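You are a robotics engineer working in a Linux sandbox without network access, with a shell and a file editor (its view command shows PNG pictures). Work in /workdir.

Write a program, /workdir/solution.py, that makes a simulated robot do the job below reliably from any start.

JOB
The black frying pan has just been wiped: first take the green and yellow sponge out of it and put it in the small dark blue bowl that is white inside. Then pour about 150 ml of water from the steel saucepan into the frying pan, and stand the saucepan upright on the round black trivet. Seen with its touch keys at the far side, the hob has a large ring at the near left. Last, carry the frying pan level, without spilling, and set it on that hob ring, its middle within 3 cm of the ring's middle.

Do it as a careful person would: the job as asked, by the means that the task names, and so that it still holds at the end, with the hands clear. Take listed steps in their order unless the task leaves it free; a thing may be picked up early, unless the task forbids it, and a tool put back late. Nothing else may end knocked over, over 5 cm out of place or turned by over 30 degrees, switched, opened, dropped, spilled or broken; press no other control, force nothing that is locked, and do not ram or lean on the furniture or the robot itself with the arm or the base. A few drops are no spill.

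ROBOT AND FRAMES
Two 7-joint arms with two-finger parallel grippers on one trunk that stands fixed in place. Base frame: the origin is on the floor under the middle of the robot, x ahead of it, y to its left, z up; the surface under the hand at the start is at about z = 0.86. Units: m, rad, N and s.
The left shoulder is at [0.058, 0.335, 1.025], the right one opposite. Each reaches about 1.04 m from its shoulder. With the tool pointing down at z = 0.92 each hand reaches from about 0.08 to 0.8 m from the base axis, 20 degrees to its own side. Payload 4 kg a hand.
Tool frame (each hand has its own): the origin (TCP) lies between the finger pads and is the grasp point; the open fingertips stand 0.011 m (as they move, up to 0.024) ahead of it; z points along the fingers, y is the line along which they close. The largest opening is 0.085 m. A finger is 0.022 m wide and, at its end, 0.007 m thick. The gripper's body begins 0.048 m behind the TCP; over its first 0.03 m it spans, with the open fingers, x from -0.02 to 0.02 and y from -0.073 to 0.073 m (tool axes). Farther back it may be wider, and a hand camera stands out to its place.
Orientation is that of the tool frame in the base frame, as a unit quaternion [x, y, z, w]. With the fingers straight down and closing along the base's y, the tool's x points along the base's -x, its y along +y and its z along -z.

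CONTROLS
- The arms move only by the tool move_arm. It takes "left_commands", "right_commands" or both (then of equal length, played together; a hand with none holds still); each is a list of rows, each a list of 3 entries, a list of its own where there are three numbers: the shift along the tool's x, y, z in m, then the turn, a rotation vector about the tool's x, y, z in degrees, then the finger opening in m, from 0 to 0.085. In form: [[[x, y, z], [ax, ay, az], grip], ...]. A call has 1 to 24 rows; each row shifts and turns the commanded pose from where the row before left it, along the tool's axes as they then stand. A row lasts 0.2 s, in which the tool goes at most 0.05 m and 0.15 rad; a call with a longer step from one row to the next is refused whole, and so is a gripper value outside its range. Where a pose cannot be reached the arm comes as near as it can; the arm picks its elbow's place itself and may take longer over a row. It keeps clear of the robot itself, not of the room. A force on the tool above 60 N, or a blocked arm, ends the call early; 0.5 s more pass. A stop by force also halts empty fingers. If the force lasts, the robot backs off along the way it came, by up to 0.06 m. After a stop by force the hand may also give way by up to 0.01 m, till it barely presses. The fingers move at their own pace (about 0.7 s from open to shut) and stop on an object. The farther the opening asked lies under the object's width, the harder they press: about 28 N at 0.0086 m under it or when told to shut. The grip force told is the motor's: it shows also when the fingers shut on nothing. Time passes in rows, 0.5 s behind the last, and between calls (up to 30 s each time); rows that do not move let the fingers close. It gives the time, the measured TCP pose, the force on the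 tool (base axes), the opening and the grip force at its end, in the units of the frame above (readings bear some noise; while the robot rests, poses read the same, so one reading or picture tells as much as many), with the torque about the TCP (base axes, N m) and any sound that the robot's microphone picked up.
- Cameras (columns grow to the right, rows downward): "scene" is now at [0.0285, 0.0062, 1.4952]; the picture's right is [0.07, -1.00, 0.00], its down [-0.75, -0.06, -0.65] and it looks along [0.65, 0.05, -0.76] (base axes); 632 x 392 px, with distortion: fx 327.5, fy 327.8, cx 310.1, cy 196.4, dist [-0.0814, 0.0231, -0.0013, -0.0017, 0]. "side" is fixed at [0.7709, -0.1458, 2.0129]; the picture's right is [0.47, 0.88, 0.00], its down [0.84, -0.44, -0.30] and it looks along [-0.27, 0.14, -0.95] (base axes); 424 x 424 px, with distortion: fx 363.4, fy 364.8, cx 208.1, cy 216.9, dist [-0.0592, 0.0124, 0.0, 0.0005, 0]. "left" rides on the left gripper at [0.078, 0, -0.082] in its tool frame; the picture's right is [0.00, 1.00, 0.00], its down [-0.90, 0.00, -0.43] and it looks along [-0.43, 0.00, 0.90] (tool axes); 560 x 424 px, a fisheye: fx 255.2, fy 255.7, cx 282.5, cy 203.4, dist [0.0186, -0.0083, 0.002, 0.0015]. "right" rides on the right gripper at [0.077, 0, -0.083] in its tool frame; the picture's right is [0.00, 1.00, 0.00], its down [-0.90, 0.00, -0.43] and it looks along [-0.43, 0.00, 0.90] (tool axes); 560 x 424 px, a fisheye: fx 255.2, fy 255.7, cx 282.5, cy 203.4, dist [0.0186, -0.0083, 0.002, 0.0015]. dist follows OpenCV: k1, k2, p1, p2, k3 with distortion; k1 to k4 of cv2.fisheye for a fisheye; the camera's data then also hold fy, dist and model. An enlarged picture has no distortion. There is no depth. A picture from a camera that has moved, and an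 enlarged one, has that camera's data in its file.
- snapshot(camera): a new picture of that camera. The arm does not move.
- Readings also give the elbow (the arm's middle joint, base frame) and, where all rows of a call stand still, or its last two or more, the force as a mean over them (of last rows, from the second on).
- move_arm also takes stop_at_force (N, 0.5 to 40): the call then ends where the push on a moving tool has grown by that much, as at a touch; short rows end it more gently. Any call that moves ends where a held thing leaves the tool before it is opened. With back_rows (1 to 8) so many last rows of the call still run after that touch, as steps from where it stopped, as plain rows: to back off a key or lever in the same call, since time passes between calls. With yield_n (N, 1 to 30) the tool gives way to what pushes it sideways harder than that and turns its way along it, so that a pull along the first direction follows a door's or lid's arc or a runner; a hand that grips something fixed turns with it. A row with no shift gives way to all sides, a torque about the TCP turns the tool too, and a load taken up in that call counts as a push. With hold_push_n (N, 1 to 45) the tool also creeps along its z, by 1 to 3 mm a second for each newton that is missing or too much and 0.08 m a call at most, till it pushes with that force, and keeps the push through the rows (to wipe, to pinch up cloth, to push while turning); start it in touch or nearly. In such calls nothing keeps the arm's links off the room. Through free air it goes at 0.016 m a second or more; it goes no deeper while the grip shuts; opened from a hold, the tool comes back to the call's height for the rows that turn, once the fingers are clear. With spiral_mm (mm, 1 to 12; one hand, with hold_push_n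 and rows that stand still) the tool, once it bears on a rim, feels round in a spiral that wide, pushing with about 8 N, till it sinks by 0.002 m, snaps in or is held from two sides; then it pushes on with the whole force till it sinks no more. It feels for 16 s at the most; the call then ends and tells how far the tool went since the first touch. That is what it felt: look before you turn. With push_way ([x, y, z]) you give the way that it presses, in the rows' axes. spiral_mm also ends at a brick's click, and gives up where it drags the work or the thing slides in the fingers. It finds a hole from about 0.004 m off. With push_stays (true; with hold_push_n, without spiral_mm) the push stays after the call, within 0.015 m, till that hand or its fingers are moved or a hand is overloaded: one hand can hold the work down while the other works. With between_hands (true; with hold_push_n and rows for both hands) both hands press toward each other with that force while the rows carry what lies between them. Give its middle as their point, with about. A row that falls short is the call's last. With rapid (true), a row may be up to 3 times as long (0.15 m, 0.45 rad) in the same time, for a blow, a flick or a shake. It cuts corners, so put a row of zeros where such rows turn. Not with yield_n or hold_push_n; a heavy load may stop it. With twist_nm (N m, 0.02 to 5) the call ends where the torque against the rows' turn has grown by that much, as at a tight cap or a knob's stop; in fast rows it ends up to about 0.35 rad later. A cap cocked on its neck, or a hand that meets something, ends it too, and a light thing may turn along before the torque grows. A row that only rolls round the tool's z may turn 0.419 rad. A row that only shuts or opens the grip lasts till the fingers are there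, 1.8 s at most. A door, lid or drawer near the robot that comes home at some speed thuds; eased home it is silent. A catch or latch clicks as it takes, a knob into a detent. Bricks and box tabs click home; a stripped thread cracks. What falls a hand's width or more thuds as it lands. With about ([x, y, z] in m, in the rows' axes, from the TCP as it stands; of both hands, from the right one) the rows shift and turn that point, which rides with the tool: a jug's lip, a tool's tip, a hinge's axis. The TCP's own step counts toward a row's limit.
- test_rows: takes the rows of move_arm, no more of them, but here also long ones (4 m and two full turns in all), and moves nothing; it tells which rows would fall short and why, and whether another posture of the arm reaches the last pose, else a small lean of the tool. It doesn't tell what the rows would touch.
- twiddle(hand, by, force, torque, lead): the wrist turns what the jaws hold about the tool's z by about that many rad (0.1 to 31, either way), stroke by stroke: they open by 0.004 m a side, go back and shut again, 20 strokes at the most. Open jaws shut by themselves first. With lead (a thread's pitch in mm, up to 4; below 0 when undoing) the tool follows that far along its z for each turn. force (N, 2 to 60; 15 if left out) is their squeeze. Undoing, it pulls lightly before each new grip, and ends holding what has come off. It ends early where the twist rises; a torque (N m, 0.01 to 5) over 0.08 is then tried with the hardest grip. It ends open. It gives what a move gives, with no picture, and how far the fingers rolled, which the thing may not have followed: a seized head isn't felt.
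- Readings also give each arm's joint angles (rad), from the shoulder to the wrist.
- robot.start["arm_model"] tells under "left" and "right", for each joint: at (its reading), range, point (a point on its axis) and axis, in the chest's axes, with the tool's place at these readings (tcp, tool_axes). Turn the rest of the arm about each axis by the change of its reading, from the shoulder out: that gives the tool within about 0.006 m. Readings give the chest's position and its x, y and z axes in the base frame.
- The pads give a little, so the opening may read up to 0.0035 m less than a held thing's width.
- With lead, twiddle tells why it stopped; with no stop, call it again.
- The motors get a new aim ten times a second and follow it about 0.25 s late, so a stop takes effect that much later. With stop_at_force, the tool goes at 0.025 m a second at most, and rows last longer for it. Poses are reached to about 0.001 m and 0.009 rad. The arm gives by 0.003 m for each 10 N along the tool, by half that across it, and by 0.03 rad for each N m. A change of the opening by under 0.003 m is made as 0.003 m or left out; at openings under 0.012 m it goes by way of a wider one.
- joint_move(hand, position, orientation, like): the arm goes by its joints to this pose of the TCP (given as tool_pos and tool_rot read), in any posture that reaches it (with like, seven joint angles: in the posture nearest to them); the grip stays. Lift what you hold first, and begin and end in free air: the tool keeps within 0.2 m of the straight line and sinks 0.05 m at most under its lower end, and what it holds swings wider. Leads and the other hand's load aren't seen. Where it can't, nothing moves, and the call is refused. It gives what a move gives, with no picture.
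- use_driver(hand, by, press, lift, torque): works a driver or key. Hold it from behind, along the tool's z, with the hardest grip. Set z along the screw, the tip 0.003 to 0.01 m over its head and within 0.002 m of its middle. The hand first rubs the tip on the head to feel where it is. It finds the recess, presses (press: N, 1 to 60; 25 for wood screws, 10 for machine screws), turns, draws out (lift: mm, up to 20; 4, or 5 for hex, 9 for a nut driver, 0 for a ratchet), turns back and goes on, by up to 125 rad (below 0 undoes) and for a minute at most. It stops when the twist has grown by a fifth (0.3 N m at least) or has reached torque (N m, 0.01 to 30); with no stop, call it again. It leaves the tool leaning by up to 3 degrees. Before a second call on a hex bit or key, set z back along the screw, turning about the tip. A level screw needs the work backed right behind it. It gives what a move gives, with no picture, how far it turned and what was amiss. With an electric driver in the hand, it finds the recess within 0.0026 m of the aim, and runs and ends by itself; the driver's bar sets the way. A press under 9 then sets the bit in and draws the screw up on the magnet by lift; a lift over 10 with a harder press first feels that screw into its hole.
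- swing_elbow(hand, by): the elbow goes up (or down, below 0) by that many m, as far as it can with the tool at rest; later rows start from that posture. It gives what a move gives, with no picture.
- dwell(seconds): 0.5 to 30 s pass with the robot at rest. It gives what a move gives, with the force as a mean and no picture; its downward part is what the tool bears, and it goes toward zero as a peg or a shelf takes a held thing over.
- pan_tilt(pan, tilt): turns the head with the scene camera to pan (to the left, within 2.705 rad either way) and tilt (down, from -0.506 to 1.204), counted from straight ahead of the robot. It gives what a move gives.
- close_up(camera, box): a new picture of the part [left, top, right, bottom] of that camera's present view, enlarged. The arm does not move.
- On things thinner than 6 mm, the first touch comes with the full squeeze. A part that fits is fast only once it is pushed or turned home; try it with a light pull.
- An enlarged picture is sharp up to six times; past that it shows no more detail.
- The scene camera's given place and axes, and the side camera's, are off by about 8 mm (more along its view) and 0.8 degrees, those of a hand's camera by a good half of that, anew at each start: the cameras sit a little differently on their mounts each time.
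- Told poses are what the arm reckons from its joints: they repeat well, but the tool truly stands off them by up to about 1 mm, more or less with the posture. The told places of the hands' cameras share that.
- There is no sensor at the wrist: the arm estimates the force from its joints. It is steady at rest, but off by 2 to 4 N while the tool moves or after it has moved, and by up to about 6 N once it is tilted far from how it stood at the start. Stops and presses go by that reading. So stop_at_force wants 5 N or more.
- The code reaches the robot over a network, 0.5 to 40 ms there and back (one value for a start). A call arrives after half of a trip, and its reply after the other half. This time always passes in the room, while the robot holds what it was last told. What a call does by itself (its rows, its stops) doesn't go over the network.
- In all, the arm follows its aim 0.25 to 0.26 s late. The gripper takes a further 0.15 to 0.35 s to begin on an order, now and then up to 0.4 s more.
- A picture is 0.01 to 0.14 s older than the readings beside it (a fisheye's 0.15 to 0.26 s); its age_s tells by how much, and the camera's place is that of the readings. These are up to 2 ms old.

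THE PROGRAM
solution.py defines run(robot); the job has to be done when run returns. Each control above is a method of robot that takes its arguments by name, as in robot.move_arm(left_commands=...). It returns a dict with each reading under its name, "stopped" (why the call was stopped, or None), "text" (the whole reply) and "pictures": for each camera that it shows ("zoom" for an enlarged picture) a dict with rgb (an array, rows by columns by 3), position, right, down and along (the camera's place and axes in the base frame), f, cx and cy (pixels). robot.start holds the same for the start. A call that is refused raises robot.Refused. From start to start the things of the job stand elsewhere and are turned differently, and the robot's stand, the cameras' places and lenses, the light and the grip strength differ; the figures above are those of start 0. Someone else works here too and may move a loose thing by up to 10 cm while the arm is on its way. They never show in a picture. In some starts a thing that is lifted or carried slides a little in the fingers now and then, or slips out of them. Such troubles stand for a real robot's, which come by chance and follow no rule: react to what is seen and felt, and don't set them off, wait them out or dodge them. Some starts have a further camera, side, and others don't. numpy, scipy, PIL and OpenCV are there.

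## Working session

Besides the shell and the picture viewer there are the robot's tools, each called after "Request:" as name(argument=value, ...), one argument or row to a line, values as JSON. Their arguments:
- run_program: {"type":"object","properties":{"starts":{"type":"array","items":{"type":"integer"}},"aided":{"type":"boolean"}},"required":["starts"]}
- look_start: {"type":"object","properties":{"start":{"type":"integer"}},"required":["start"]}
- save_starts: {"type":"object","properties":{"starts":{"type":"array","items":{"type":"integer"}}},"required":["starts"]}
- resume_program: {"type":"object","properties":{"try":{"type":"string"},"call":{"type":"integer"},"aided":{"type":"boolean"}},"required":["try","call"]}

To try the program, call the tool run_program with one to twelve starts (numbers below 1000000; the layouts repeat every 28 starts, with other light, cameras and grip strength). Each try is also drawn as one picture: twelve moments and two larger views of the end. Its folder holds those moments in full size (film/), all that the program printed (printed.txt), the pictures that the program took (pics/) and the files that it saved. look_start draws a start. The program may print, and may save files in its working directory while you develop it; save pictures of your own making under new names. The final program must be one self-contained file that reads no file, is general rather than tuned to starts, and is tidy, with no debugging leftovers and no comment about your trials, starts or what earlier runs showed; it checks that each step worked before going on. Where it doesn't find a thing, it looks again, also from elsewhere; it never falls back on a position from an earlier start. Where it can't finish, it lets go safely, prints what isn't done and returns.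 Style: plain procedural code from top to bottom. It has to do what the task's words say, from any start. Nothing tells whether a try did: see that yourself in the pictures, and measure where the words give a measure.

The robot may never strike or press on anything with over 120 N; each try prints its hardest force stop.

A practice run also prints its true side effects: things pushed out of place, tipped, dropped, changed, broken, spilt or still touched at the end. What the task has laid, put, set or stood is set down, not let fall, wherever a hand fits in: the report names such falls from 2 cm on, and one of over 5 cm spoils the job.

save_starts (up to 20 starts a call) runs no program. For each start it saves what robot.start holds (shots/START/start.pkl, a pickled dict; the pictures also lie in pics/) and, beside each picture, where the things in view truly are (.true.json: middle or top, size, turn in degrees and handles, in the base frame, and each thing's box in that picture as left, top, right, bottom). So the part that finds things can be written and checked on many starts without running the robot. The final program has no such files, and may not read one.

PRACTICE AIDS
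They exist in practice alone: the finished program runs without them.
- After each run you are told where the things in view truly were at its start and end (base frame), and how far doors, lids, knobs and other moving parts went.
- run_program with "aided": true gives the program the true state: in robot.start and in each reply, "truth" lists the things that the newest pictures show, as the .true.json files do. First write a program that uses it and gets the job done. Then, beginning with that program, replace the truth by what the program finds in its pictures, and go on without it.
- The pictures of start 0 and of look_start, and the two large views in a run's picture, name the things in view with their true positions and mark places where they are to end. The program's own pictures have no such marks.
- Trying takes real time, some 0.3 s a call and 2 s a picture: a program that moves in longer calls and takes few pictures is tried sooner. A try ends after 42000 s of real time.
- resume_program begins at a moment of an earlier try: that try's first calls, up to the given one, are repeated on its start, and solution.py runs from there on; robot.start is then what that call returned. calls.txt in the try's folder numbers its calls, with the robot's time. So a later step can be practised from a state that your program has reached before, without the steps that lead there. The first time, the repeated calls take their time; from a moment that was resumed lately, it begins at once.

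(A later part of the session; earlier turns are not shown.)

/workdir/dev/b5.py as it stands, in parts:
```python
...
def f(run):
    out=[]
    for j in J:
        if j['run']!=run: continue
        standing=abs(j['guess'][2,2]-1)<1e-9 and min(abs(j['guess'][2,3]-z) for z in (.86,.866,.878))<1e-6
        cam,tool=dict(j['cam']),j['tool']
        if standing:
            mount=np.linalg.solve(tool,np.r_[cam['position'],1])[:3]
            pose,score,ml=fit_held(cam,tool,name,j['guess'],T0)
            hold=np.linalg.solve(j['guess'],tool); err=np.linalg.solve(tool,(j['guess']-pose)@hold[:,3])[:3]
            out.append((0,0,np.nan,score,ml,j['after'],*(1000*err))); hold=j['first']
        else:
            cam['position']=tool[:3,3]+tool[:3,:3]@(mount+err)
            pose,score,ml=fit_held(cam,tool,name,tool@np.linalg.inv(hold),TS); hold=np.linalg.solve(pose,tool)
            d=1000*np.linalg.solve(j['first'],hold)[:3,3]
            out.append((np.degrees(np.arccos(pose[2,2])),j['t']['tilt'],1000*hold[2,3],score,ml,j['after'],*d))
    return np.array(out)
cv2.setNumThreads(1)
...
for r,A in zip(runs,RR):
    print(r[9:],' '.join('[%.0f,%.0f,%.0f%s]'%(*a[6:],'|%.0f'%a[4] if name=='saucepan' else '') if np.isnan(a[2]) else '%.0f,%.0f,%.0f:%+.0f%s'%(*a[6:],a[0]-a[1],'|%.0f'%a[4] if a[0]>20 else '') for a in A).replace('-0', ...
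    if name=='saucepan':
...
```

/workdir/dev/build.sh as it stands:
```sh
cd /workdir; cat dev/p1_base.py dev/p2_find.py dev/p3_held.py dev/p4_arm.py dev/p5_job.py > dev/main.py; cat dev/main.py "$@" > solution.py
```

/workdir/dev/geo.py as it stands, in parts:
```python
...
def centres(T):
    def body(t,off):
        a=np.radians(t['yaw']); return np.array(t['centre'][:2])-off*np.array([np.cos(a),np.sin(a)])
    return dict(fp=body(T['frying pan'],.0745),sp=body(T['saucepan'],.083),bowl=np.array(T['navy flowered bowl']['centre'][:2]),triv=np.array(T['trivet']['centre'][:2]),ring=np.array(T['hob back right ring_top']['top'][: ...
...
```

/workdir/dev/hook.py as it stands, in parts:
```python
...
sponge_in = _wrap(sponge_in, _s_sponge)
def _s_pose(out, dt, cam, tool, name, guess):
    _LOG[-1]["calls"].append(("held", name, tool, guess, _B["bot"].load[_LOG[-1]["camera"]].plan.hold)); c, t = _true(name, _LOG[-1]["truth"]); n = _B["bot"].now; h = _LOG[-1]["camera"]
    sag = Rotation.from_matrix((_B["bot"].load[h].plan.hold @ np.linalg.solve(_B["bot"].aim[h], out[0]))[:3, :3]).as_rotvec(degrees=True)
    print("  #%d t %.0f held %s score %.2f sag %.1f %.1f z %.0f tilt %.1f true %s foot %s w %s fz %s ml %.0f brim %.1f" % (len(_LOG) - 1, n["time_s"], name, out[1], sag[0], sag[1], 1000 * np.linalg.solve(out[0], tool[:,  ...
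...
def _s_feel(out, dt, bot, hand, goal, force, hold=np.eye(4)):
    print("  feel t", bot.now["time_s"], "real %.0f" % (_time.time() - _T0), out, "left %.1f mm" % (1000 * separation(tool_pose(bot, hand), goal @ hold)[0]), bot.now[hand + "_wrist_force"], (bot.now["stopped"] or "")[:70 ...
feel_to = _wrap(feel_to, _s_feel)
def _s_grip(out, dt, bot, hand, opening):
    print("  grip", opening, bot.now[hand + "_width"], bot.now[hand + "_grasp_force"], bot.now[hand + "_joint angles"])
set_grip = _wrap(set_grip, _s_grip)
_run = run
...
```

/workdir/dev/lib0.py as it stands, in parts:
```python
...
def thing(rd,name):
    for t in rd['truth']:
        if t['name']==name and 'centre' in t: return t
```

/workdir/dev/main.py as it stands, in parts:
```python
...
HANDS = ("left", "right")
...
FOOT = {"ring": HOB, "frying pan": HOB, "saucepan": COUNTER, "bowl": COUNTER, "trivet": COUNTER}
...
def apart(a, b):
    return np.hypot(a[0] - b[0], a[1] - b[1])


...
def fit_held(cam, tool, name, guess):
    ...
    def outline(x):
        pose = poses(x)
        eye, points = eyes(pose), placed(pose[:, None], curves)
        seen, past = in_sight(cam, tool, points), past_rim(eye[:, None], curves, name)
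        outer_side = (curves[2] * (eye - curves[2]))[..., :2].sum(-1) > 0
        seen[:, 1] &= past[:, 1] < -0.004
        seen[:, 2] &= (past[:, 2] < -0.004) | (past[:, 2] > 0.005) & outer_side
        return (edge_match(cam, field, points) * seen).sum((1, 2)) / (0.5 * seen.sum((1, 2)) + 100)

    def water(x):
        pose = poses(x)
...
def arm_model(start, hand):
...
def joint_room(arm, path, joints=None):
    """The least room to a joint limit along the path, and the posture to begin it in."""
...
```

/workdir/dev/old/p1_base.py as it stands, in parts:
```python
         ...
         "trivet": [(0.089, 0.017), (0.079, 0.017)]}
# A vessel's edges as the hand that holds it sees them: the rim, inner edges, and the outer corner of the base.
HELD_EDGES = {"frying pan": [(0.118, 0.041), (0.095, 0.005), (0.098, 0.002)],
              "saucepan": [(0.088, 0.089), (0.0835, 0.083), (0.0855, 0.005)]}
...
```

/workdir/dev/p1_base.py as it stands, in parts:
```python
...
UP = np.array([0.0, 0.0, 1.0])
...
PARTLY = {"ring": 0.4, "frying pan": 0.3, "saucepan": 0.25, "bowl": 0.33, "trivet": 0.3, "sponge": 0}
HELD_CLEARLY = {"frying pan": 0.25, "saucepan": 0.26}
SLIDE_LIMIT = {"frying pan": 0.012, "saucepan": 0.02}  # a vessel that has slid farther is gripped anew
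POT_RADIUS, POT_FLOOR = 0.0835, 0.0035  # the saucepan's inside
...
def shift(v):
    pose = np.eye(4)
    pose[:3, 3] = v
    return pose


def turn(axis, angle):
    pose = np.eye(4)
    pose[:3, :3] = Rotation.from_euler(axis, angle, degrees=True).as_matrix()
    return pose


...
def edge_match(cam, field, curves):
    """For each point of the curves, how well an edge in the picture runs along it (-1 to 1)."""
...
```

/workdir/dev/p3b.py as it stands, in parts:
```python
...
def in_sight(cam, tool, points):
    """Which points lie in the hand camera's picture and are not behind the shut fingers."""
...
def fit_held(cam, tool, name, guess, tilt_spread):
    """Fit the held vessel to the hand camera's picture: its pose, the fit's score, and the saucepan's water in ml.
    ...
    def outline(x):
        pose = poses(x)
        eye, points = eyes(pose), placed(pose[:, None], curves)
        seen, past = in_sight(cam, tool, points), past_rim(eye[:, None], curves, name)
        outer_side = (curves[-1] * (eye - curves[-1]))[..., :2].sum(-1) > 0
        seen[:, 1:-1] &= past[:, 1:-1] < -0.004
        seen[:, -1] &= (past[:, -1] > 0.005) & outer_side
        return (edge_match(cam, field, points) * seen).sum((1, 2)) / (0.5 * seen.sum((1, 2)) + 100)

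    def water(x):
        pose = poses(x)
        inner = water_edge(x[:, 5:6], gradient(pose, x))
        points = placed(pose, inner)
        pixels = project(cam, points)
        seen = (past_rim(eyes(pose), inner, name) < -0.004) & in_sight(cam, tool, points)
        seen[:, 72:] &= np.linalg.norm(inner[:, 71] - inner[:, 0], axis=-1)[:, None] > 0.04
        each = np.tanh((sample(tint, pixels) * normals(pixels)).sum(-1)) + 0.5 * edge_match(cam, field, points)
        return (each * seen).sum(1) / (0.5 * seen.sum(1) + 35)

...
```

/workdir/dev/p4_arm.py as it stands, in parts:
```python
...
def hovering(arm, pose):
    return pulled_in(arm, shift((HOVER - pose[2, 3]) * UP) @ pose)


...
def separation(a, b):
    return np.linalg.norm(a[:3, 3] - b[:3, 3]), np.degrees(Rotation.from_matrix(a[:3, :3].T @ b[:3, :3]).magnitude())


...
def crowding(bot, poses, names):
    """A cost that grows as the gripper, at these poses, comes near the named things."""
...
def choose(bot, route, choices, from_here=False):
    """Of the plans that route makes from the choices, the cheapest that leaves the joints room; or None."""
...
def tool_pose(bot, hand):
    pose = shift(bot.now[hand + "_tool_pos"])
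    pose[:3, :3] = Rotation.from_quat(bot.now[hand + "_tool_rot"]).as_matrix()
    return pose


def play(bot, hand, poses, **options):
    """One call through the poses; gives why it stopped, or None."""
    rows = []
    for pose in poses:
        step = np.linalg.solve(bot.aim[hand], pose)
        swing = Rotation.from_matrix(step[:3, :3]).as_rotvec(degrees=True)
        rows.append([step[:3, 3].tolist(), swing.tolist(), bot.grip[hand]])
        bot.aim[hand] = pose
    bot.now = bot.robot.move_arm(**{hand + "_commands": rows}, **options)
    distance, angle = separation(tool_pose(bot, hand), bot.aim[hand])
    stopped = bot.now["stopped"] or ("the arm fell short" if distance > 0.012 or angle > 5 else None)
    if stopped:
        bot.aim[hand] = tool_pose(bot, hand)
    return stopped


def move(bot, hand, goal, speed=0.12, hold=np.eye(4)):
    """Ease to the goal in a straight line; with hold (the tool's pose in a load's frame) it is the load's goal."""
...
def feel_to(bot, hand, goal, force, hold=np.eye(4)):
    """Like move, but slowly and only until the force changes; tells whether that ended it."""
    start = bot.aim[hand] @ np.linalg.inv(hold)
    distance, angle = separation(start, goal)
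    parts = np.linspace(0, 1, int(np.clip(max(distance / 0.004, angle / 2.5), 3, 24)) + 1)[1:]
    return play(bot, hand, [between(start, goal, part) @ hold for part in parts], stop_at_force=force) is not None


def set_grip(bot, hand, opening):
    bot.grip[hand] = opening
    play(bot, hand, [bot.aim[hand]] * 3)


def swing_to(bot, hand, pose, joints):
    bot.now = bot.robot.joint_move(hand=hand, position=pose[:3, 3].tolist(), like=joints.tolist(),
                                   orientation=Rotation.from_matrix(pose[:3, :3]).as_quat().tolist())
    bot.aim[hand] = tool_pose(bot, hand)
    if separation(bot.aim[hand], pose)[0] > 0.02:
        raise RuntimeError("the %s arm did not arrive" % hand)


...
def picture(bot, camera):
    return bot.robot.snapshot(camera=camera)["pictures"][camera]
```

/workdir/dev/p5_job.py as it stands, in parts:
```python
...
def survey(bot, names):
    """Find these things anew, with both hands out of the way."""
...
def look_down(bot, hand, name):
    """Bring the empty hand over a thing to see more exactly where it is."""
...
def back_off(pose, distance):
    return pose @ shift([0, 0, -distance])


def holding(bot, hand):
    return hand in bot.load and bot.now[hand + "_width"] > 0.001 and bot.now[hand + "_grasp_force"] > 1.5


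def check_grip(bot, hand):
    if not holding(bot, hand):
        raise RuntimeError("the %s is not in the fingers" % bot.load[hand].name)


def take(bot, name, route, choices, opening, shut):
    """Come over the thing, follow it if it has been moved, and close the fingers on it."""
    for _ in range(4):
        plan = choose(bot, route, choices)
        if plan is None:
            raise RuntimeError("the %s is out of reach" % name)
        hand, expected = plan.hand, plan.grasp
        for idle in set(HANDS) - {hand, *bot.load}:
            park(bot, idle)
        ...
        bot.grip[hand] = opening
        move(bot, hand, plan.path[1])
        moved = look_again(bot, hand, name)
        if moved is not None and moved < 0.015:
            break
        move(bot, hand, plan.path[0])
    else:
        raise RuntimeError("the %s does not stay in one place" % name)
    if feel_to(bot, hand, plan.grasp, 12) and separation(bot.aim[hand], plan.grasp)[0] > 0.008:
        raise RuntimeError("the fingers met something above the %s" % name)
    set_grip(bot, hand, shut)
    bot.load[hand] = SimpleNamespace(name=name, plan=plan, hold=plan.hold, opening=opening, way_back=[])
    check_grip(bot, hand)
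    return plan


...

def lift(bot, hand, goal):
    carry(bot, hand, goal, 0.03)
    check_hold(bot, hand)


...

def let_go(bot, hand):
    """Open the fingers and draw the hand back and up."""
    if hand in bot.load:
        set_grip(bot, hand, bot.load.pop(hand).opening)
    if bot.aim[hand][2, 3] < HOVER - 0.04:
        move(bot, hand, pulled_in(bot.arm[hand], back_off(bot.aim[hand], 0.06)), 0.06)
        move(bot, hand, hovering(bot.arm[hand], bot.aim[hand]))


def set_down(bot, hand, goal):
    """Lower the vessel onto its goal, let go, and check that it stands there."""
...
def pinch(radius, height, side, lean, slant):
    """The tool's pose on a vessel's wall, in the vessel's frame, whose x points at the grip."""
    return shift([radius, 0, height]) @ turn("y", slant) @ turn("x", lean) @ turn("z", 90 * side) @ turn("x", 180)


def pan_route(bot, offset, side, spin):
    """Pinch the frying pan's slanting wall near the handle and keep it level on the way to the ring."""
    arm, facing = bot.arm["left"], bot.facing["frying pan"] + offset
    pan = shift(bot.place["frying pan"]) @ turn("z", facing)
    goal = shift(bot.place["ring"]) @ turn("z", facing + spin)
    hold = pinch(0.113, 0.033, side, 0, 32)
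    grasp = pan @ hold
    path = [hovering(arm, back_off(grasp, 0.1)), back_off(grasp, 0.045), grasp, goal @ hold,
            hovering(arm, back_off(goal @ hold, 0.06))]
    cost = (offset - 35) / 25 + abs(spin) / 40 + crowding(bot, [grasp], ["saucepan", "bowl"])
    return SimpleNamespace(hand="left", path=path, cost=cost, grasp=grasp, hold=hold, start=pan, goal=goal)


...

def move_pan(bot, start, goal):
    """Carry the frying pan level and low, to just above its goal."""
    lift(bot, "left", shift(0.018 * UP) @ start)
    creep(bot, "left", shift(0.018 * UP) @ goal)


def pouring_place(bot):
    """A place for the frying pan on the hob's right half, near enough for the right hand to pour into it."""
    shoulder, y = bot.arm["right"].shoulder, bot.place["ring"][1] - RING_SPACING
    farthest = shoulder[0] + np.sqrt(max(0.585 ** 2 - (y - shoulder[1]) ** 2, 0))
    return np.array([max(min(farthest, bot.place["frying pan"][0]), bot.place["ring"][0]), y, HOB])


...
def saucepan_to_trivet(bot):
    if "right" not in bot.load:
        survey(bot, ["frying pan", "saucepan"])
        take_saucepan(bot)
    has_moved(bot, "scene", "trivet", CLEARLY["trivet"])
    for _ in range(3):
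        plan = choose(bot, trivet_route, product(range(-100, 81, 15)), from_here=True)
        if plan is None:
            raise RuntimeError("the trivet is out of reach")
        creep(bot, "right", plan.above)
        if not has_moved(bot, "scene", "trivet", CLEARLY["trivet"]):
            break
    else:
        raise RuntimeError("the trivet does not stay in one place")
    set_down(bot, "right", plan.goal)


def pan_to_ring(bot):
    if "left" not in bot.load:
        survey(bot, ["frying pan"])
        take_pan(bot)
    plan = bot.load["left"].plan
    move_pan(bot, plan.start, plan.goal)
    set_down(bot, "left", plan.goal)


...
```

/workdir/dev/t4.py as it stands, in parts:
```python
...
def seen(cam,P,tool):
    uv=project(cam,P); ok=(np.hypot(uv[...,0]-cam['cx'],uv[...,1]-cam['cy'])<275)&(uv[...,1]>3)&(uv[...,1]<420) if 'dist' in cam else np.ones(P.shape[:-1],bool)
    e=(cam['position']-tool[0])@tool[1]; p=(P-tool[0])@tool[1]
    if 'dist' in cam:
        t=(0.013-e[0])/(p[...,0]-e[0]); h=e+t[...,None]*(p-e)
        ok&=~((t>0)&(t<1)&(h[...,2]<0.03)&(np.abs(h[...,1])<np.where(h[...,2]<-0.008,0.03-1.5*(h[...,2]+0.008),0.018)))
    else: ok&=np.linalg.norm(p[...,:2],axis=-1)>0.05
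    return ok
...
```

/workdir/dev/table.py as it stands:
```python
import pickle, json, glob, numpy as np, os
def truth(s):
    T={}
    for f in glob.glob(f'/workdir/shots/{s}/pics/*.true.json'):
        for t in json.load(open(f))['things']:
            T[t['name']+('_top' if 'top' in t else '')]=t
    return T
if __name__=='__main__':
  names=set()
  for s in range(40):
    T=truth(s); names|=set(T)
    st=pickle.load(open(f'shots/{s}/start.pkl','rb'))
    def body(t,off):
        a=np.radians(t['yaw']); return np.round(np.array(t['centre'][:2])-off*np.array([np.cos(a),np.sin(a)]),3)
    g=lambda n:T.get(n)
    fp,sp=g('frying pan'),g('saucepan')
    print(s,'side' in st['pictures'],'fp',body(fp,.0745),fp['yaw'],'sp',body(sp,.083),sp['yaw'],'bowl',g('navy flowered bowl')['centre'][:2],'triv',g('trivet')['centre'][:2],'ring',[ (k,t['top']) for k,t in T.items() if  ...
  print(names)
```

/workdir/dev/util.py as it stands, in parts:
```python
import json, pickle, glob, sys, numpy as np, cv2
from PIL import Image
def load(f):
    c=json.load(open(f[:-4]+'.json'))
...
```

```bash
cd /workdir; cp dev/old/p1_base_022.py dev/p1_base.py; python3 - <<'E'
s=open('dev/p3b.py').read()
a=s.index("        outer_side = "); b=s.index("    def water(x)")
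s=s[:a]+'''        outer_side = (curves[2] * (eye - curves[2]))[..., :2].sum(-1) > 0
        seen[:, 1] *= past[:, 1] < -0.004
        seen[:, 2] *= 0.3 * (past[:, 2] < -0.004) + (past[:, 2] > 0.005) * outer_side  # faint under water
        return (edge_match(cam, field, points) * seen).sum((1, 2)) / (0.5 * seen.sum((1, 2)) + 100)

'''+s[b:]
s=s.replace("seen, past = in_sight(cam, tool, points), past","seen, past = 1.0 * in_sight(cam, tool, points), past")
open('dev/p3b.py','w').write(s)
s=open('dev/b5.py').read()
s=s.replace("j['after'],*d))\n","j['after'],*d)); hold=shift(max(j['first'][2,3]-hold[2,3],0)*UP)@hold\n")
open('dev/b5.py','w').write(s)
E
python3 dev/b5.py s dev/p3b.py; python3 dev/b5.py p dev/p3b.py | cut -c1-130
```

```text
110 [2,1,7|452] -2,-1,-2:0 -3,1,-4:0 -3,0,-3:-2 -2,-4,2:-1 -2,-4,1:0 -2,-3,-1:-1|469 -2,-5,0:-1|467 -2,-4,-3:-1|310 -1,-5,-1:-1 -2,-1,-3:+1 -2,1,-6:-1
111 [6,-5,6|429] 0,2,-4:-1 -1,3,-3:-1 -1,0,-1:-1 -1,1,-3:-2 0,0,-2:-1|429 -1,1,-4:-1|427 -1,0,-3:-1|299 -1,0,-3:-1 0,0,-4:0 0,1,-5:-3
112 [0,1,3|395] -2,-4,0:0 -3,1,-6:+1 -3,0,-7:-3 -2,-5,1:-1 -3,-4,0:-1 -2,-5,5:+1|380 -2,-4,0:-1|386 -2,-4,0:-1|231 -2,-3,-2:+2 -3,-2,-2:+1 -3,-2,-4:-1
113 [-2,0,5|460] -1,-1,-2:0 -1,-1,-3:-1 -1,0,-2:-1 -1,-2,-4:0 -1,-1,-3:-2 -1,-1,-4:-1 -2,0,-3:0|444 -2,0,-5:0|449 -1,0,-8:-1|295 -1,0,-8:-1 -1,-1,-9:-1 -2,-1,-8:-1
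114 [3,-1,-3|379] -1,0,-5:-1 -1,0,-10:0 -1,-2,-6:+1 0,-2,-4:-1 0,-2,-5:-1 1,-3,-4:-1|370 1,-2,-6:-1|381 1,-3,-5:0|215 0,-2,-6:0 0,-2,-7:0 0,-1,-7:0
115 [2,1,-5|394] 3,-1,-5:-2 2,0,-2:0 3,1,0:0 3,1,-1:0 3,1,0:0 2,2,-1:+1|418 3,2,-2:0|428 2,2,-3:0|278 2,2,-2:0 3,1,0:+1 3,2,0:0 3,1,0:-1
116 [2,-3,5|420] -2,0,0:+1 -2,-2,-2:0 -1,-1,-1:0 -2,-1,-1:-1 -2,0,-1:-1|397 -2,-1,-1:-1|403 -2,0,-1:-1|256 -2,-5,-7:+2 -2,-5,-7:+3 -2,-2,-2:+1 -2,-4,-4:0 -2,-2,-4:0
117 [1,5,-1|368] -1,1,-10:0 -1,1,-10:0 -1,1,-12:+1 -1,1,-12:+1 -1,1,-12:-1|369 -1,1,-13:-1|381 -1,1,-13:0|218 -1,0,-14:0 -1,0,-12:-1 -1,0,-13:-1 -1,0,-13:0
118 [0,3,4|401] -3,0,-2:+1 -3,0,-1:-1 -3,0,-2:-1 -2,-2,0:0 -3,0,-2:-1 -3,-1,-1:0|398 -3,0,-3:-1|404 -3,-1,-2:0|245 -3,-1,-3:+1 -3,0,-4:0 -3,0,-5:-1
119 [4,4,5|545] -1,-2,2:+2 -1,3,-5:+2 -1,0,-1:-1 -1,-3,3:-2 -1,-4,3:-1 -1,-5,6:0|423 -1,-4,4:-1|429 -1,-4,4:-1|263 -2,-1,-5:0 -2,0,-6:-2
120 [4,-3,-7|446] -3,-2,0:+1 -3,-1,-2:0 -2,-2,-1:-1 -2,-3,-1:-1 -3,-1,-4:-1|441 -2,-1,-2:0|448 -2,-2,-1:-1|282 -2,-2,-2:0 -2,-2,-2:0 -2,-1,-4:-1 -2,-1,-4:-1
121 [2,0,5|429] -2,2,-5:0 -3,2,-4:0 -3,0,-2:0 -3,-2,0:+1 -3,-1,-2:-1 -3,-1,-3:-1|411 -3,-2,-1:-1|423 -2,-2,-2:-1|264 -3,-1,-4:0 -3,1,-5:+1 -3,2,-7:-2
tilt err mean -0.37 rms 0.98 >2: 5 | ml rms 25.5 bad 3/145 score 0.489 min 0.35
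110 [-1,4,-6] 0,0,-2:0 0,0,-2:+1 0,0,-2:-1 -4,-3,-9:-1 -4,-3,-9:+1 -5,-4,-15:+1 -5,-4,-17:-1 -4,-4,-19:-2 [-9,-4,-11] -3,-3,-9:+2 
111 [15,-1,-13] 0,2,-2:0 0,2,-4:0 0,2,-5:0 0,2,-10:-4 0,2,-12:-4 -1,1,-13:-5 [13,0,-11] -1,0,-7:-4 0,-1,-11:-3 2,0,-11:-3 2,1,-13:
112 [-4,0,4] 1,1,0:0 1,2,0:0 1,2,0:0 1,2,0:0 -5,-1,-9:-1 -5,-1,-7:0 -4,-1,-8:-1 -4,0,-8:-1 -3,0,-10:-2
113 [0,-2,0] -1,0,-3:0 -1,0,-4:+1 -1,0,-4:-1 -1,0,-5:-1 -5,-2,-11:-1 -5,-2,-11:-1 -4,0,-10:0 -3,1,-9:-1 -6,-12,-25:-3 [-3,-2,1] -3
114 [0,1,3] 0,-1,-4:0 0,-2,-4:0 0,-1,-3:0 -1,-4,-8:-1 -3,-2,-11:-5 -3,-2,-11:-4 -3,-2,-11:-4 -3,-1,-4:-5 -4,-3,-14:-6 [0,1,4] 0,1,
115 [6,6,-2] 0,1,-3:0 -2,0,-10:-4 -2,0,-14:-5 [0,4,-2] 0,1,-11:-3 0,2,-11:-3 1,2,-13:-3 1,2,-14:-4 -1,0,-22:-6 [2,8,-2] 2,0,1:+1 2
116 [3,-2,-1] 0,0,-1:-1 -3,-2,-5:+1 -5,-2,-7:+2 -4,-3,-7:0 -2,-2,-6:0 -1,-1,-9:-2 -1,0,-8:-3
117 [-6,0,-2] 1,0,1:0 -5,-2,-6:0 -6,0,-25:+1 [-8,-2,-1] -3,1,-19:0 [-11,-1,0] -2,-1,-6:0 -4,-1,-9:0 -3,-1,-12:+1 -1,-1,-11:0 -3,-1
118 [4,1,2] 1,0,-3:0 1,0,-4:+1 1,0,-4:-1 1,0,-3:-1 -1,-2,-6:0 -1,-1,-9:0 -1,-1,-12:-1 -1,-1,-12:-1 2,2,-17:-2
119 [-9,3,-13] 2,2,-1:0 2,3,-2:0 2,2,-2:-1 2,2,-3:0 -6,-3,-16:0 -7,-4,-25:+2 -10,-7,-32:+3 -10,-7,-35:+3 [-8,-2,-15] -1,5,-6:+2 -4
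120 [3,-2,1] 1,1,0:-1 -2,-2,-4:+1 -2,-1,-4:+2 -1,-2,-5:0 -1,-2,-6:-1 1,0,-7:-2 1,1,-7:-3
121 [0,3,0] -1,1,-1:0 -2,0,-4:-1 -2,-1,-6:-1 -5,-4,-25:-5 [-7,1,0] -2,-1,-15:-4 -1,-1,-23:-3 -5,-4,-34:-3 [-3,1,0] -1,1,-10:-4 -2,
tilt err mean -1.42 rms 2.63 >2: 47 | ml rms 0.0 bad 0/156 score 0.638 min 0.43
```

```bash
cd /workdir; python3 - <<'E'
p='dev/p1_base.py'; s=open(p).read()
s=s.replace('''# A vessel's edges as the hand that holds it sees them: the rim, inner edges, and the outer corner of the base.
HELD_EDGES = {"frying pan": [(0.118, 0.041), (0.095, 0.005), (0.098, 0.002)],''','''# A vessel's edges as the hand that holds it sees them: the rim, its inner edge if it has one, and the base.
HELD_EDGES = {"frying pan": [(0.118, 0.041), (0.096, 0.004)],''')
open(p,'w').write(s)
s=open('dev/p3b.py').read()
s=s.replace("curves[2]","curves[-1]").replace("seen[:, 1] *= past[:, 1]","seen[:, 1:-1] *= past[:, 1:-1]").replace("seen[:, 2]","seen[:, -1]").replace("past[:, 2]","past[:, -1]")
open('dev/p3b.py','w').write(s)
s=open('dev/b5.py').read()
s=s.replace("'%.0f,%.0f,%.0f:%+.0f%s'%(*a[6:],a[0]-a[1],","'%.0f,%.0f:%.0f/%.0f%s'%(*a[7:],a[0],a[1],")
open('dev/b5.py','w').write(s)
E
python3 dev/b5.py p dev/p3b.py 'TS=0.025=>TS=0.02'| cut -c1-170;  python3 dev/b5.py p dev/p3b.py 'TS=0.025=>TS=0.006'| cut -c1-130
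```

```text
110 [-1,5,-1] 0,1:0/1 0,0:1/0 -1,-6:9/10 -2,-6:1/2 -2,-8:1/1 -4,-14:1/1 -4,-15:1/3 -4,-14:1/4 [-6,5,-2] -2,-6:2/0 -3,-10:1/1
111 [15,2,-10] 2,-3:0/0 2,-3:0/0 2,-3:9/9 0,-7:4/5 0,-4:5/5 1,-3:6/6 [13,3,-9] -1,-6:3/5 -2,-6:5/5 -1,-1:5/5 -2,-3:7/8 [10,1,-11] 0,-5:4/5 -1,-5:7/8 [10,1,-10] 0,-4:4/5 -
112 [-2,2,9] 0,-2:0/0 1,-1:0/0 2,1:1/0 1,0:9/9 1,-1:2/2 1,-3:1/1 1,-1:2/2 1,-1:2/2 -10,-8:4/3
113 [0,0,4] 0,-2:1/1 0,-4:1/0 0,-3:0/1 0,-4:9/10 0,-3:1/2 0,-4:1/2 -1,-6:1/2 -1,-4:2/3 1,0:5/5 [0,1,4] 1,-20:1/0 [-2,-1,2] 1,-2:1/1 1,-2:1/1
114 [0,1,3] 0,-1:0/0 0,-3:1/0 0,-3:8/9 -1,-5:4/5 -1,-1:6/6 -1,-2:6/6 -1,1:7/6 -1,1:8/7 0,0:8/8 [1,-1,6] 1,-5:3/4 0,-3:3/4
115 [7,7,2] 2,-1:9/9 0,-5:4/5 0,-6:5/6 [2,6,0] 2,-5:3/4 1,-4:4/4 1,-4:4/4 1,-4:5/5 1,-4:6/7 [2,6,-1] 0,2:1/1 0,1:3/2
116 [4,1,4] -1,-3:8/9 -1,-3:0/0 -1,-4:0/0 -2,-5:0/1 -2,-5:1/1 -2,-6:2/3 -1,-2:3/4
117 [-4,3,2] -1,-1:9/9 -1,0:1/1 0,-21:1/0 [-7,0,2] 2,-17:1/1 [-8,2,2] -2,-8:1/1 -4,-11:1/1 -4,-12:1/1 -4,-13:1/1 -5,-18:1/2
118 [5,3,5] 0,-3:1/1 0,-3:1/0 0,-3:1/1 0,-3:10/10 0,-3:0/1 0,-6:1/1 0,-7:1/2 0,-6:2/2 2,-6:4/4
119 [-8,3,-12] 2,1:0/0 3,2:0/1 2,1:1/1 2,1:9/9 1,-2:1/2 1,-8:2/2 0,-11:2/2 -1,-13:2/2 [-5,5,-9] -1,-4:1/1 -1,-5:2/2
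120 [3,0,4] 1,2:8/9 1,0:1/0 0,-2:1/0 0,-2:1/1 0,-3:1/2 0,-3:2/3 1,1:4/4
121 [1,5,4] 0,-2:0/1 1,-2:1/1 0,-2:10/10 -2,-10:4/6 [-4,4,2] 1,-5:3/5 1,0:5/5 -1,-3:6/6 [-2,3,1] -3,-25:1/5 -5,-34:2/6 -8,-46:4/8
tilt err mean -0.42 rms 0.98 >2: 6 | ml rms 0.0 bad 0/156 score 0.520 min 0.37
110 [-1,5,-1] 0,2:0/1 0,1:1/0 -1,0:10/10 -1,0:2/2 0,1:1/1 0,0:2/1 0,1:3/3 1,2:4/4 [-6,5,-2] -1,0:0/0 1,1:1/1
111 [15,2,-10] 1,-4:0/0 2,-3:0/0 2,-3:9/9 3,-22:0/5 -4,-22:0/5 -16,-38:0/6 [13,3,-9] -7,-24:0/5 -9,-29:1/5 -9,-27:1/5 -10,-33:1/8 
112 [-2,2,9] 2,1:0/0 1,-1:0/0 2,1:1/0 2,1:9/9 1,-2:2/2 1,-2:1/1 1,-2:2/2 0,-3:2/2 -9,-10:4/3
113 [0,0,4] 0,-1:0/1 0,-2:0/0 0,-2:1/1 0,-3:10/10 0,-2:1/2 0,-2:1/2 0,-2:2/2 0,-4:2/3 0,-2:4/5 [0,1,4] 1,-22:0/0 [-2,-1,2] 2,1:1/1
114 [0,1,3] 0,-1:0/0 0,-2:0/0 0,-2:9/9 -8,-25:1/5 -11,-32:2/6 -19,-31:2/6 -21,-36:2/6 -24,-48:2/7 -24,-46:3/8 [1,-1,6] 3,-13:2/4 2
115 [7,7,2] 1,-1:9/9 -5,-23:1/5 -7,-29:2/6 [2,6,0] -2,-20:0/4 -2,-21:1/4 -2,-20:2/4 -2,-20:2/5 -3,-20:4/7 [2,6,-1] 0,2:1/1 1,-1:2/
116 [4,1,4] -1,0:9/9 -1,-1:1/0 -1,-1:0/0 -1,-2:1/1 -1,-1:1/1 -1,-2:2/3 -1,-2:3/4
117 [-4,3,2] -1,0:9/9 -1,0:1/1 0,-19:1/0 [-7,0,2] 2,-17:1/1 [-8,2,2] 1,-1:0/1 1,-1:0/1 -1,-5:0/1 -1,-5:1/1 -1,-7:2/2
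118 [5,3,5] 1,1:0/1 -1,-2:0/0 0,-2:1/1 0,-2:10/10 -1,-2:1/1 -1,-6:1/1 -1,-6:1/2 0,-6:2/2 0,-12:3/4
119 [-8,3,-12] 2,0:0/0 3,1:0/1 2,0:1/1 3,1:9/9 1,-2:1/2 4,-1:1/2 4,-1:1/2 4,-1:2/2 [-5,5,-9] 1,-1:0/1 0,-4:2/2
120 [3,0,4] 1,3:9/9 1,3:0/0 1,2:0/0 1,2:1/1 1,2:1/2 1,1:2/3 1,1:4/4
121 [1,5,4] 0,-1:0/1 1,-2:1/1 0,-2:10/10 -5,-25:2/6 [-4,4,2] -3,-21:1/5 -4,-22:2/5 -3,-17:1/6 [-2,3,1] -2,-17:0/5 -4,-24:1/6 -8,-4
tilt err mean -1.58 rms 2.73 >2: 40 | ml rms 0.0 bad 0/156 score 0.496 min 0.28
```

```bash
cd /workdir; cp dev/p3b.py dev/p3_held.py; python3 - <<'E'
def edit(p, pairs):
    s=open(p).read()
    for a,b in pairs:
        assert s.count(a)==1,(a,s.count(a)); s=s.replace(a,b)
    open(p,'w').write(s)
edit('dev/p1_base.py',[('''HELD_CLEARLY = {"frying pan": 0.25, "saucepan": 0.26}
''','''HELD_CLEARLY = 0.25
PLAY = {"standing": 0.006, "frying pan": 0.006, "saucepan": 0.02}  # how freely a gripped vessel tilts, in rad
''')])
edit('dev/p4_arm.py',[('''def play(bot, hand, poses, **options):
    """One call through the poses; gives why it stopped, or None."""
    rows = []
    for pose in poses:
        step = np.linalg.solve(bot.aim[hand], pose)
        swing = Rotation.from_matrix(step[:3, :3]).as_rotvec(degrees=True)
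        rows.append([step[:3, 3].tolist(), swing.tolist(), bot.grip[hand]])
        bot.aim[hand] = pose
    bot.now = bot.robot.move_arm(**{hand + "_commands": rows}, **options)
    distance, angle = separation(tool_pose(bot, hand), bot.aim[hand])
    stopped = bot.now["stopped"] or ("the arm fell short" if distance > 0.012 or angle > 5 else None)
    if stopped:
        bot.aim[hand] = tool_pose(bot, hand)
    return stopped
''','''def team(bot, hand):
    """The hands that move with this one: both, if they have hold of the same thing."""
    names = [load.name for load in bot.load.values()]
    return ("right", "left") if len(set(names)) < len(names) else (hand,)


def play(bot, hand, poses, **options):
    """One call through the poses; gives why it stopped, or None."""
    hands, motions = team(bot, hand), np.array(poses) @ np.linalg.inv(bot.aim[hand])
    for each in hands:
        rows = options[each + "_commands"] = []
        for pose in motions @ bot.aim[each]:
            step = np.linalg.solve(bot.aim[each], pose)
            swing = Rotation.from_matrix(step[:3, :3]).as_rotvec(degrees=True)
            rows.append([step[:3, 3].tolist(), swing.tolist(), bot.grip[each]])
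            bot.aim[each] = pose
    bot.now = bot.robot.move_arm(**options)
    distance, angle = np.max([separation(tool_pose(bot, each), bot.aim[each]) for each in hands], 0)
    stopped = bot.now["stopped"] or ("the arm fell short" if distance > 0.012 or angle > 5 else None)
    if stopped:
        bot.aim.update({each: tool_pose(bot, each) for each in hands})
    return stopped
''')])
s=open('dev/p5_job.py').read()
def between_(a,b): i=s.index(a); return s[i:s.index(b,i)]
edit('dev/p5_job.py',[
(between_('def check_grip','def take(bot'),'''def check_grips(bot):
    for hand, load in bot.load.items():
        if not holding(bot, hand):
            raise RuntimeError("the %s is not in the fingers" % load.name)


def close_on(bot, name, plan, shut):
    """Go the last bit of the way to the grasp and close the fingers."""
    hand, opening = plan.hand, bot.grip[plan.hand]
    if feel_to(bot, hand, plan.grasp, 12) and separation(bot.aim[hand], plan.grasp)[0] > 0.008:
        raise RuntimeError("the fingers met something above the %s" % name)
    set_grip(bot, hand, shut)
    bot.load[hand] = SimpleNamespace(name=name, plan=plan, hold=plan.hold, opening=opening, way_back=[])
    check_grips(bot)


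'''),
(between_('''    if feel_to(bot, hand, plan.grasp, 12)''','def lift('),'''    close_on(bot, name, plan, shut)
    return plan


def take_vessel(bot, name, route, choices, opening):
    """Pinch the vessel's wall. Its place is known while it still stands, which shows how far the hand's camera is off."""
    plan = take(bot, name, route, choices, opening, 0.0)
    tool = tool_pose(bot, plan.hand)
    seen = fit_held(picture(bot, plan.hand), tool, name, plan.start, PLAY["standing"])[0]
    bot.load[plan.hand].camera_error = np.linalg.solve(tool, (plan.start - seen) @ plan.hold)[:3, 3]
    return plan


def carry(bot, hand, goal, speed):
    """Move the load to its goal pose and check that it is still held."""
    move(bot, hand, goal, speed, bot.load[hand].hold)
    check_grips(bot)


def check_hold(bot, hand, wait=0.5):
    """See how the vessel hangs in the fingers, so that later moves allow for sag and sliding; gives its water."""
    load, aim = bot.load[hand], bot.aim[hand]
    for seconds in (wait, 2, 2):
        bot.now = bot.robot.dwell(seconds=seconds)
        check_grips(bot)
        cam, tool = picture(bot, hand), tool_pose(bot, hand)
        cam["position"] = cam["position"] + tool[:3, :3] @ load.camera_error
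        pose, score, ml = fit_held(cam, tool, load.name, aim @ np.linalg.inv(load.hold), PLAY[load.name])
        if score > HELD_CLEARLY:
            break
    else:
        raise RuntimeError("cannot make out the %s in the fingers" % load.name)
    slid = -np.linalg.solve(pose @ load.plan.hold, tool)[2, 3]
    sagged = back_off(np.linalg.solve(pose, aim), -slid) if load.name == "saucepan" else load.plan.hold
    load.hold = back_off(sagged, max(slid, 0))
    if slid > SLIDE_LIMIT[load.name] or separation(load.hold, load.plan.hold)[1] > 10:
        raise RuntimeError("the %s has slid too far in the fingers" % load.name)
    return ml


'''),
('''    let_go(bot, hand)
    bot.place[load.name] = goal[:3, 3]''','''    for each in team(bot, hand):
        let_go(bot, each)
    bot.place[load.name] = goal[:3, 3]'''),
(between_('def pan_route','def move_pan'),'''def pan_pinch(bot, hand, start, goal, around, side):
    """Pinch the frying pan's slanting wall and keep it level from start to goal."""
    arm, hold = bot.arm[hand], turn("z", around) @ pinch(0.112, 0.033, side, 0, 32)
    grasp = start @ hold
    path = [hovering(arm, back_off(grasp, 0.1)), back_off(grasp, 0.045), grasp, goal @ hold,
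            hovering(arm, back_off(goal @ hold, 0.06))]
    cost = crowding(bot, [grasp], ["saucepan", "bowl"])
    return SimpleNamespace(hand=hand, path=path, cost=cost, grasp=grasp, hold=hold, start=start, goal=goal)


def pan_route(bot, offset, side, spin):
    """The left hand's way with the frying pan to the ring, from a grip near the handle."""
    facing = bot.facing["frying pan"] + offset
    start, goal = shift(bot.place["frying pan"]) @ turn("z", facing), shift(bot.place["ring"]) @ turn("z", facing + spin)
    plan = pan_pinch(bot, "left", start, goal, 0, side)
    plan.cost += (offset - 35) / 25 + abs(spin) / 40
    return plan


def helping_route(bot, around, side):
    """The right hand's way, from a grip across from the left one."""
    left = bot.load["left"].plan
    plan = pan_pinch(bot, "right", left.start, left.goal, around, side)
    plan.cost += abs(around - 180) / 40
    return plan


def take_pan(bot):
    return take_vessel(bot, "frying pan", pan_route, list(product((35, 50), (1, -1), (0, -30, 30))), 0.035).start


def lend_right_hand(bot):
    plan = choose(bot, helping_route, product((180, 160, 200, 140), (1, -1)))
    if plan is None:
        raise RuntimeError("the frying pan is out of the right hand's reach")
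    swing_to(bot, "right", plan.path[0], plan.joints)
    bot.grip["right"] = 0.03
    move(bot, "right", plan.path[1])
    close_on(bot, "frying pan", plan, 0.0)
    return plan


'''),
('''def pan_to_ring(bot):
''','''def pan_to_ring(bot):
    """With water in it the frying pan droops in one hand, so both carry it."""
'''),
('''    plan = bot.load["left"].plan
    move_pan''','''    plan = lend_right_hand(bot)
    move_pan'''),
])
edit('dev/hook.py',[('def _s_pose(out, dt, cam, tool, name, guess):','def _s_pose(out, dt, cam, tool, name, guess, spread):'),
('bot.now[hand + "_wrist_force"], (bot.now["stopped"]','[bot.now[h + "_wrist_force"] for h in team(bot, hand)], (bot.now["stopped"]'),
('bot.now[hand + "_joint angles"])\nset_grip','bot.now[hand + "_joint angles"], bot.now[hand + "_wrist_force"])\nset_grip')])
E
grep -n "check_grip(" dev/p5_job.py; sh dev/build.sh; cat dev/t6.py
```

```text
import sys,time; sys.path.insert(0,'/workdir/dev')
from util import *
from table import truth
from geo import centres
exec(open('/workdir/dev/main.py').read())
for s in range(28):
    st=pickle.load(open(f'shots/{s}/start.pkl','rb')); T=truth(s); C=centres(T)
    bot=SimpleNamespace(now=dict(st),arm={h:arm_model(st,h) for h in HANDS},facing={'sponge':90,'frying pan':70,'saucepan':T['saucepan']['yaw']},load={},aim={})
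    bot.place={n:np.r_[C[k],FOOT[n]] for n,k in {'frying pan':'fp','saucepan':'sp','bowl':'bowl','trivet':'triv','ring':'ring'}.items()}
    out=[];t=time.time()
    show=lambda p: out.append(p and '%s c%.1f r%.2f d%.3f'%(p.choice,p.cost,joint_room(bot.arm[p.hand],p.path,p.joints)[0],max(np.linalg.norm(wrist_offset(bot.arm[p.hand],q)) for q in p.path[1:])))
    bot.place['sponge']=np.r_[C['fp'],0.902]; show(choose(bot,sponge_route,list(product(HANDS, (90,270), (0, -12, 12), (35, 45, 55, 65), (0, -25, 25)))))
    pl=pouring_place(bot); out.append('%.3f'%apart(pl,bot.place['frying pan']))
    if apart(pl,bot.place['frying pan'])>0.03: bot.place['frying pan']=pl
    ch=list(product((-35, 35, -48, 48, -62, 62), (1, -1), (0, -12, 12), (0, -20, 20)))
    p=choose(bot,saucepan_route,ch); show(p)
    if p:
        j=p.joints
        for a,b in zip(p.path[:4],p.path[1:5]):
            for k in (.5,1): j=inverse(bot.arm['right'],j,between(a,b,k))[0]
        bot.now['right_joint angles']=j; bot.aim['right']=p.path[4]; bot.load['right']=SimpleNamespace(plan=p,hold=p.hold)
        q=choose(bot, trivet_route, product(range(-100, 81, 15)), from_here=True); show(q)
        bot.place['saucepan']=q.goal[:3,3]; bot.facing['saucepan']=q.choice[0]; r=choose(bot,saucepan_route,ch); out.append(r and r.choice)
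    print(s,*out)
```

```bash
cd /workdir; python3 - <<'E'
p='dev/p5_job.py'; s=open(p).read()
s=s.replace('''    set_down(bot, "right", plan.goal)
''','''    set_down(bot, "right", plan.goal)
    bot.facing["saucepan"] = plan.choice[0]
''')
open(p,'w').write(s)
E
sh dev/build.sh; cat > dev/t17.py <<'E'
import sys,time; sys.path.insert(0,'/workdir/dev')
from util import *
from table import truth
from geo import centres
exec(open('/workdir/dev/main.py').read())
seen=set()
for s in range(28):
    st=pickle.load(open(f'shots/{s}/start.pkl','rb')); T=truth(s); C=centres(T)
    key=tuple(np.round(C['ring'],2))
    if key in seen: continue
    seen.add(key)
    bot=SimpleNamespace(now=dict(st),arm={h:arm_model(st,h) for h in HANDS},facing={'sponge':90,'frying pan':70,'saucepan':-25},load={},aim={})
    bot.place={n:np.r_[C[k],FOOT[n]] for n,k in {'frying pan':'fp','saucepan':'triv','bowl':'bowl','trivet':'triv','ring':'ring'}.items()}
    out=[]; p0=bot.place['frying pan']; pl=pouring_place(bot)
    for p,f in ((pl,70),(p0,70),((pl+bot.place['ring'])/2,70),(bot.place['ring'],70),(pl,40),(pl,100)):
        bot.place['frying pan']=p; bot.facing['frying pan']=f
        a=choose(bot,pan_route,list(product((35, 50), (1, -1), (0, -30, 30)))); bot.load['left']=SimpleNamespace(plan=a)
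        b=a and choose(bot, helping_route, product((180, 160, 200, 140), (1, -1)))
        out.append(b and '%s%s r%.2f'%(a.choice,b.choice,joint_room(bot.arm['right'],b.path,b.joints)[0]))
    print(s,*key,*out)
E
python3 dev/t17.py | tr -d ','; cat > dev/e13.py <<'E'


# ======== dry run: only the frying pan
def sponge_to_bowl(bot):
    survey(bot, ["frying pan", "saucepan", "bowl"])
def find_places(bot):
    survey(bot, ["ring", "trivet"]); look_down(bot, "left", "ring")
def pour_water(bot):
    level, place = take_pan(bot), pouring_place(bot)
    if apart(place, bot.place["frying pan"]) > 0.03:
        start, level = level, shift(place - level[:3, 3]) @ level
        move_pan(bot, start, level)
        carry(bot, "left", level, 0.02)
        bot.place["frying pan"] = place
    bot.load["left"].plan.start = level
    lift(bot, "left", level @ shift([-0.096, 0, 0.002]) @ turn("y", -9) @ shift([0.096, 0, 0]))
    carry(bot, "left", level, 0.012)
def saucepan_to_trivet(bot):
    pass
E
sh dev/build.sh dev/hook.py dev/e13.py
```

```text
0 0.4 0.37 (35 -1 0)(180 1) r0.62 (35 -1 0)(160 1) r0.79 (35 -1 0)(180 1) r0.76 (35 -1 0)(180 1) r0.80 (35 -1 30)(180 1) r0.50 None
2 0.4 0.32 (35 -1 0)(180 1) r0.50 (35 -1 0)(160 1) r0.75 (35 -1 0)(180 1) r0.71 (35 -1 0)(180 1) r0.83 (35 -1 0)(180 1) r0.59 (35 -1 -30)(140 1) r0.67
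3 0.35 0.27 (35 -1 0)(160 1) r0.60 (35 -1 0)(160 1) r0.60 (35 -1 0)(180 1) r0.70 (35 -1 0)(180 1) r0.89 (35 -1 0)(180 1) r0.48 None
7 0.45 0.32 (35 -1 0)(180 1) r0.49 (35 -1 0)(160 1) r0.67 (35 -1 0)(180 1) r0.66 (35 -1 0)(180 1) r0.73 (35 -1 0)(180 1) r0.61 (35 -1 -30)(140 1) r0.66
12 0.35 0.32 (35 -1 0)(180 1) r0.49 (35 -1 0)(180 1) r0.46 (35 -1 0)(180 1) r0.74 (35 -1 0)(180 1) r0.92 (35 -1 0)(180 1) r0.55 None
14 0.35 0.37 (35 -1 0)(180 1) r0.62 (35 -1 0)(180 1) r0.50 (35 1 0)(180 1) r0.81 (35 -1 0)(180 1) r0.90 (35 -1 0)(180 1) r0.49 None
21 0.4 0.27 (35 -1 0)(160 1) r0.68 (35 -1 0)(160 1) r0.69 (35 -1 0)(180 1) r0.66 (35 -1 0)(180 1) r0.84 (35 -1 0)(180 1) r0.56 (35 -1 -30)(140 1) r0.58
```

```bash
cd /workdir; sed -i 's/product((35, 50), (1, -1), (0, -30, 30))/product((35, 50, -35), (1, -1), (0, -30, 30))/; s/product((180, 160, 200, 140), (1, -1))/product(range(120, 241, 20), (1, -1))/' dev/p5_job.py dev/t17.py; sed -i 's|plan.cost += (offset - 35) / 25 + abs(spin) / 40|plan.cost += (abs(offset) - 35) / 25 + abs(spin) / 40 + abs(facing - 95) / 60|' dev/p5_job.py; sh dev/build.sh; python3 dev/t17.py | tr -d ','; sh dev/build.sh dev/hook.py dev/e13.py
```

```text
0 0.4 0.37 (35 -1 0)(180 1) r0.62 (35 -1 0)(160 1) r0.79 (35 -1 0)(180 1) r0.76 (35 -1 0)(180 1) r0.80 (50 -1 0)(180 1) r0.71 (-35 -1 30)(200 1) r0.57
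2 0.4 0.32 (35 -1 0)(180 1) r0.50 (35 -1 0)(160 1) r0.75 (35 -1 0)(180 1) r0.71 (35 -1 0)(180 1) r0.83 (50 -1 0)(180 1) r0.75 (-35 -1 30)(180 1) r0.47
3 0.35 0.27 (35 -1 0)(160 1) r0.60 (35 -1 0)(160 1) r0.60 (35 -1 0)(180 1) r0.70 (35 -1 0)(180 1) r0.89 (35 -1 0)(180 1) r0.48 (-35 -1 0)(200 1) r0.60
7 0.45 0.32 (35 -1 0)(180 1) r0.49 (35 -1 0)(160 1) r0.67 (35 -1 0)(180 1) r0.66 (35 -1 0)(180 1) r0.73 (50 -1 0)(180 1) r0.74 (-35 -1 30)(180 1) r0.48
12 0.35 0.32 (35 -1 0)(180 1) r0.49 (35 -1 0)(180 1) r0.46 (35 -1 0)(180 1) r0.74 (35 -1 0)(180 1) r0.92 (35 -1 0)(180 1) r0.55 (-35 1 0)(180 1) r0.47
14 0.35 0.37 (35 -1 0)(180 1) r0.62 (35 -1 0)(180 1) r0.50 (35 1 0)(180 1) r0.81 (35 -1 0)(180 1) r0.90 (35 -1 0)(180 1) r0.49 (-35 -1 30)(200 1) r0.63
21 0.4 0.27 (35 -1 0)(160 1) r0.68 (35 -1 0)(160 1) r0.69 (35 -1 0)(180 1) r0.66 (35 -1 0)(180 1) r0.84 (50 -1 0)(180 1) r0.66 (-35 -1 0)(180 1) r0.46
```

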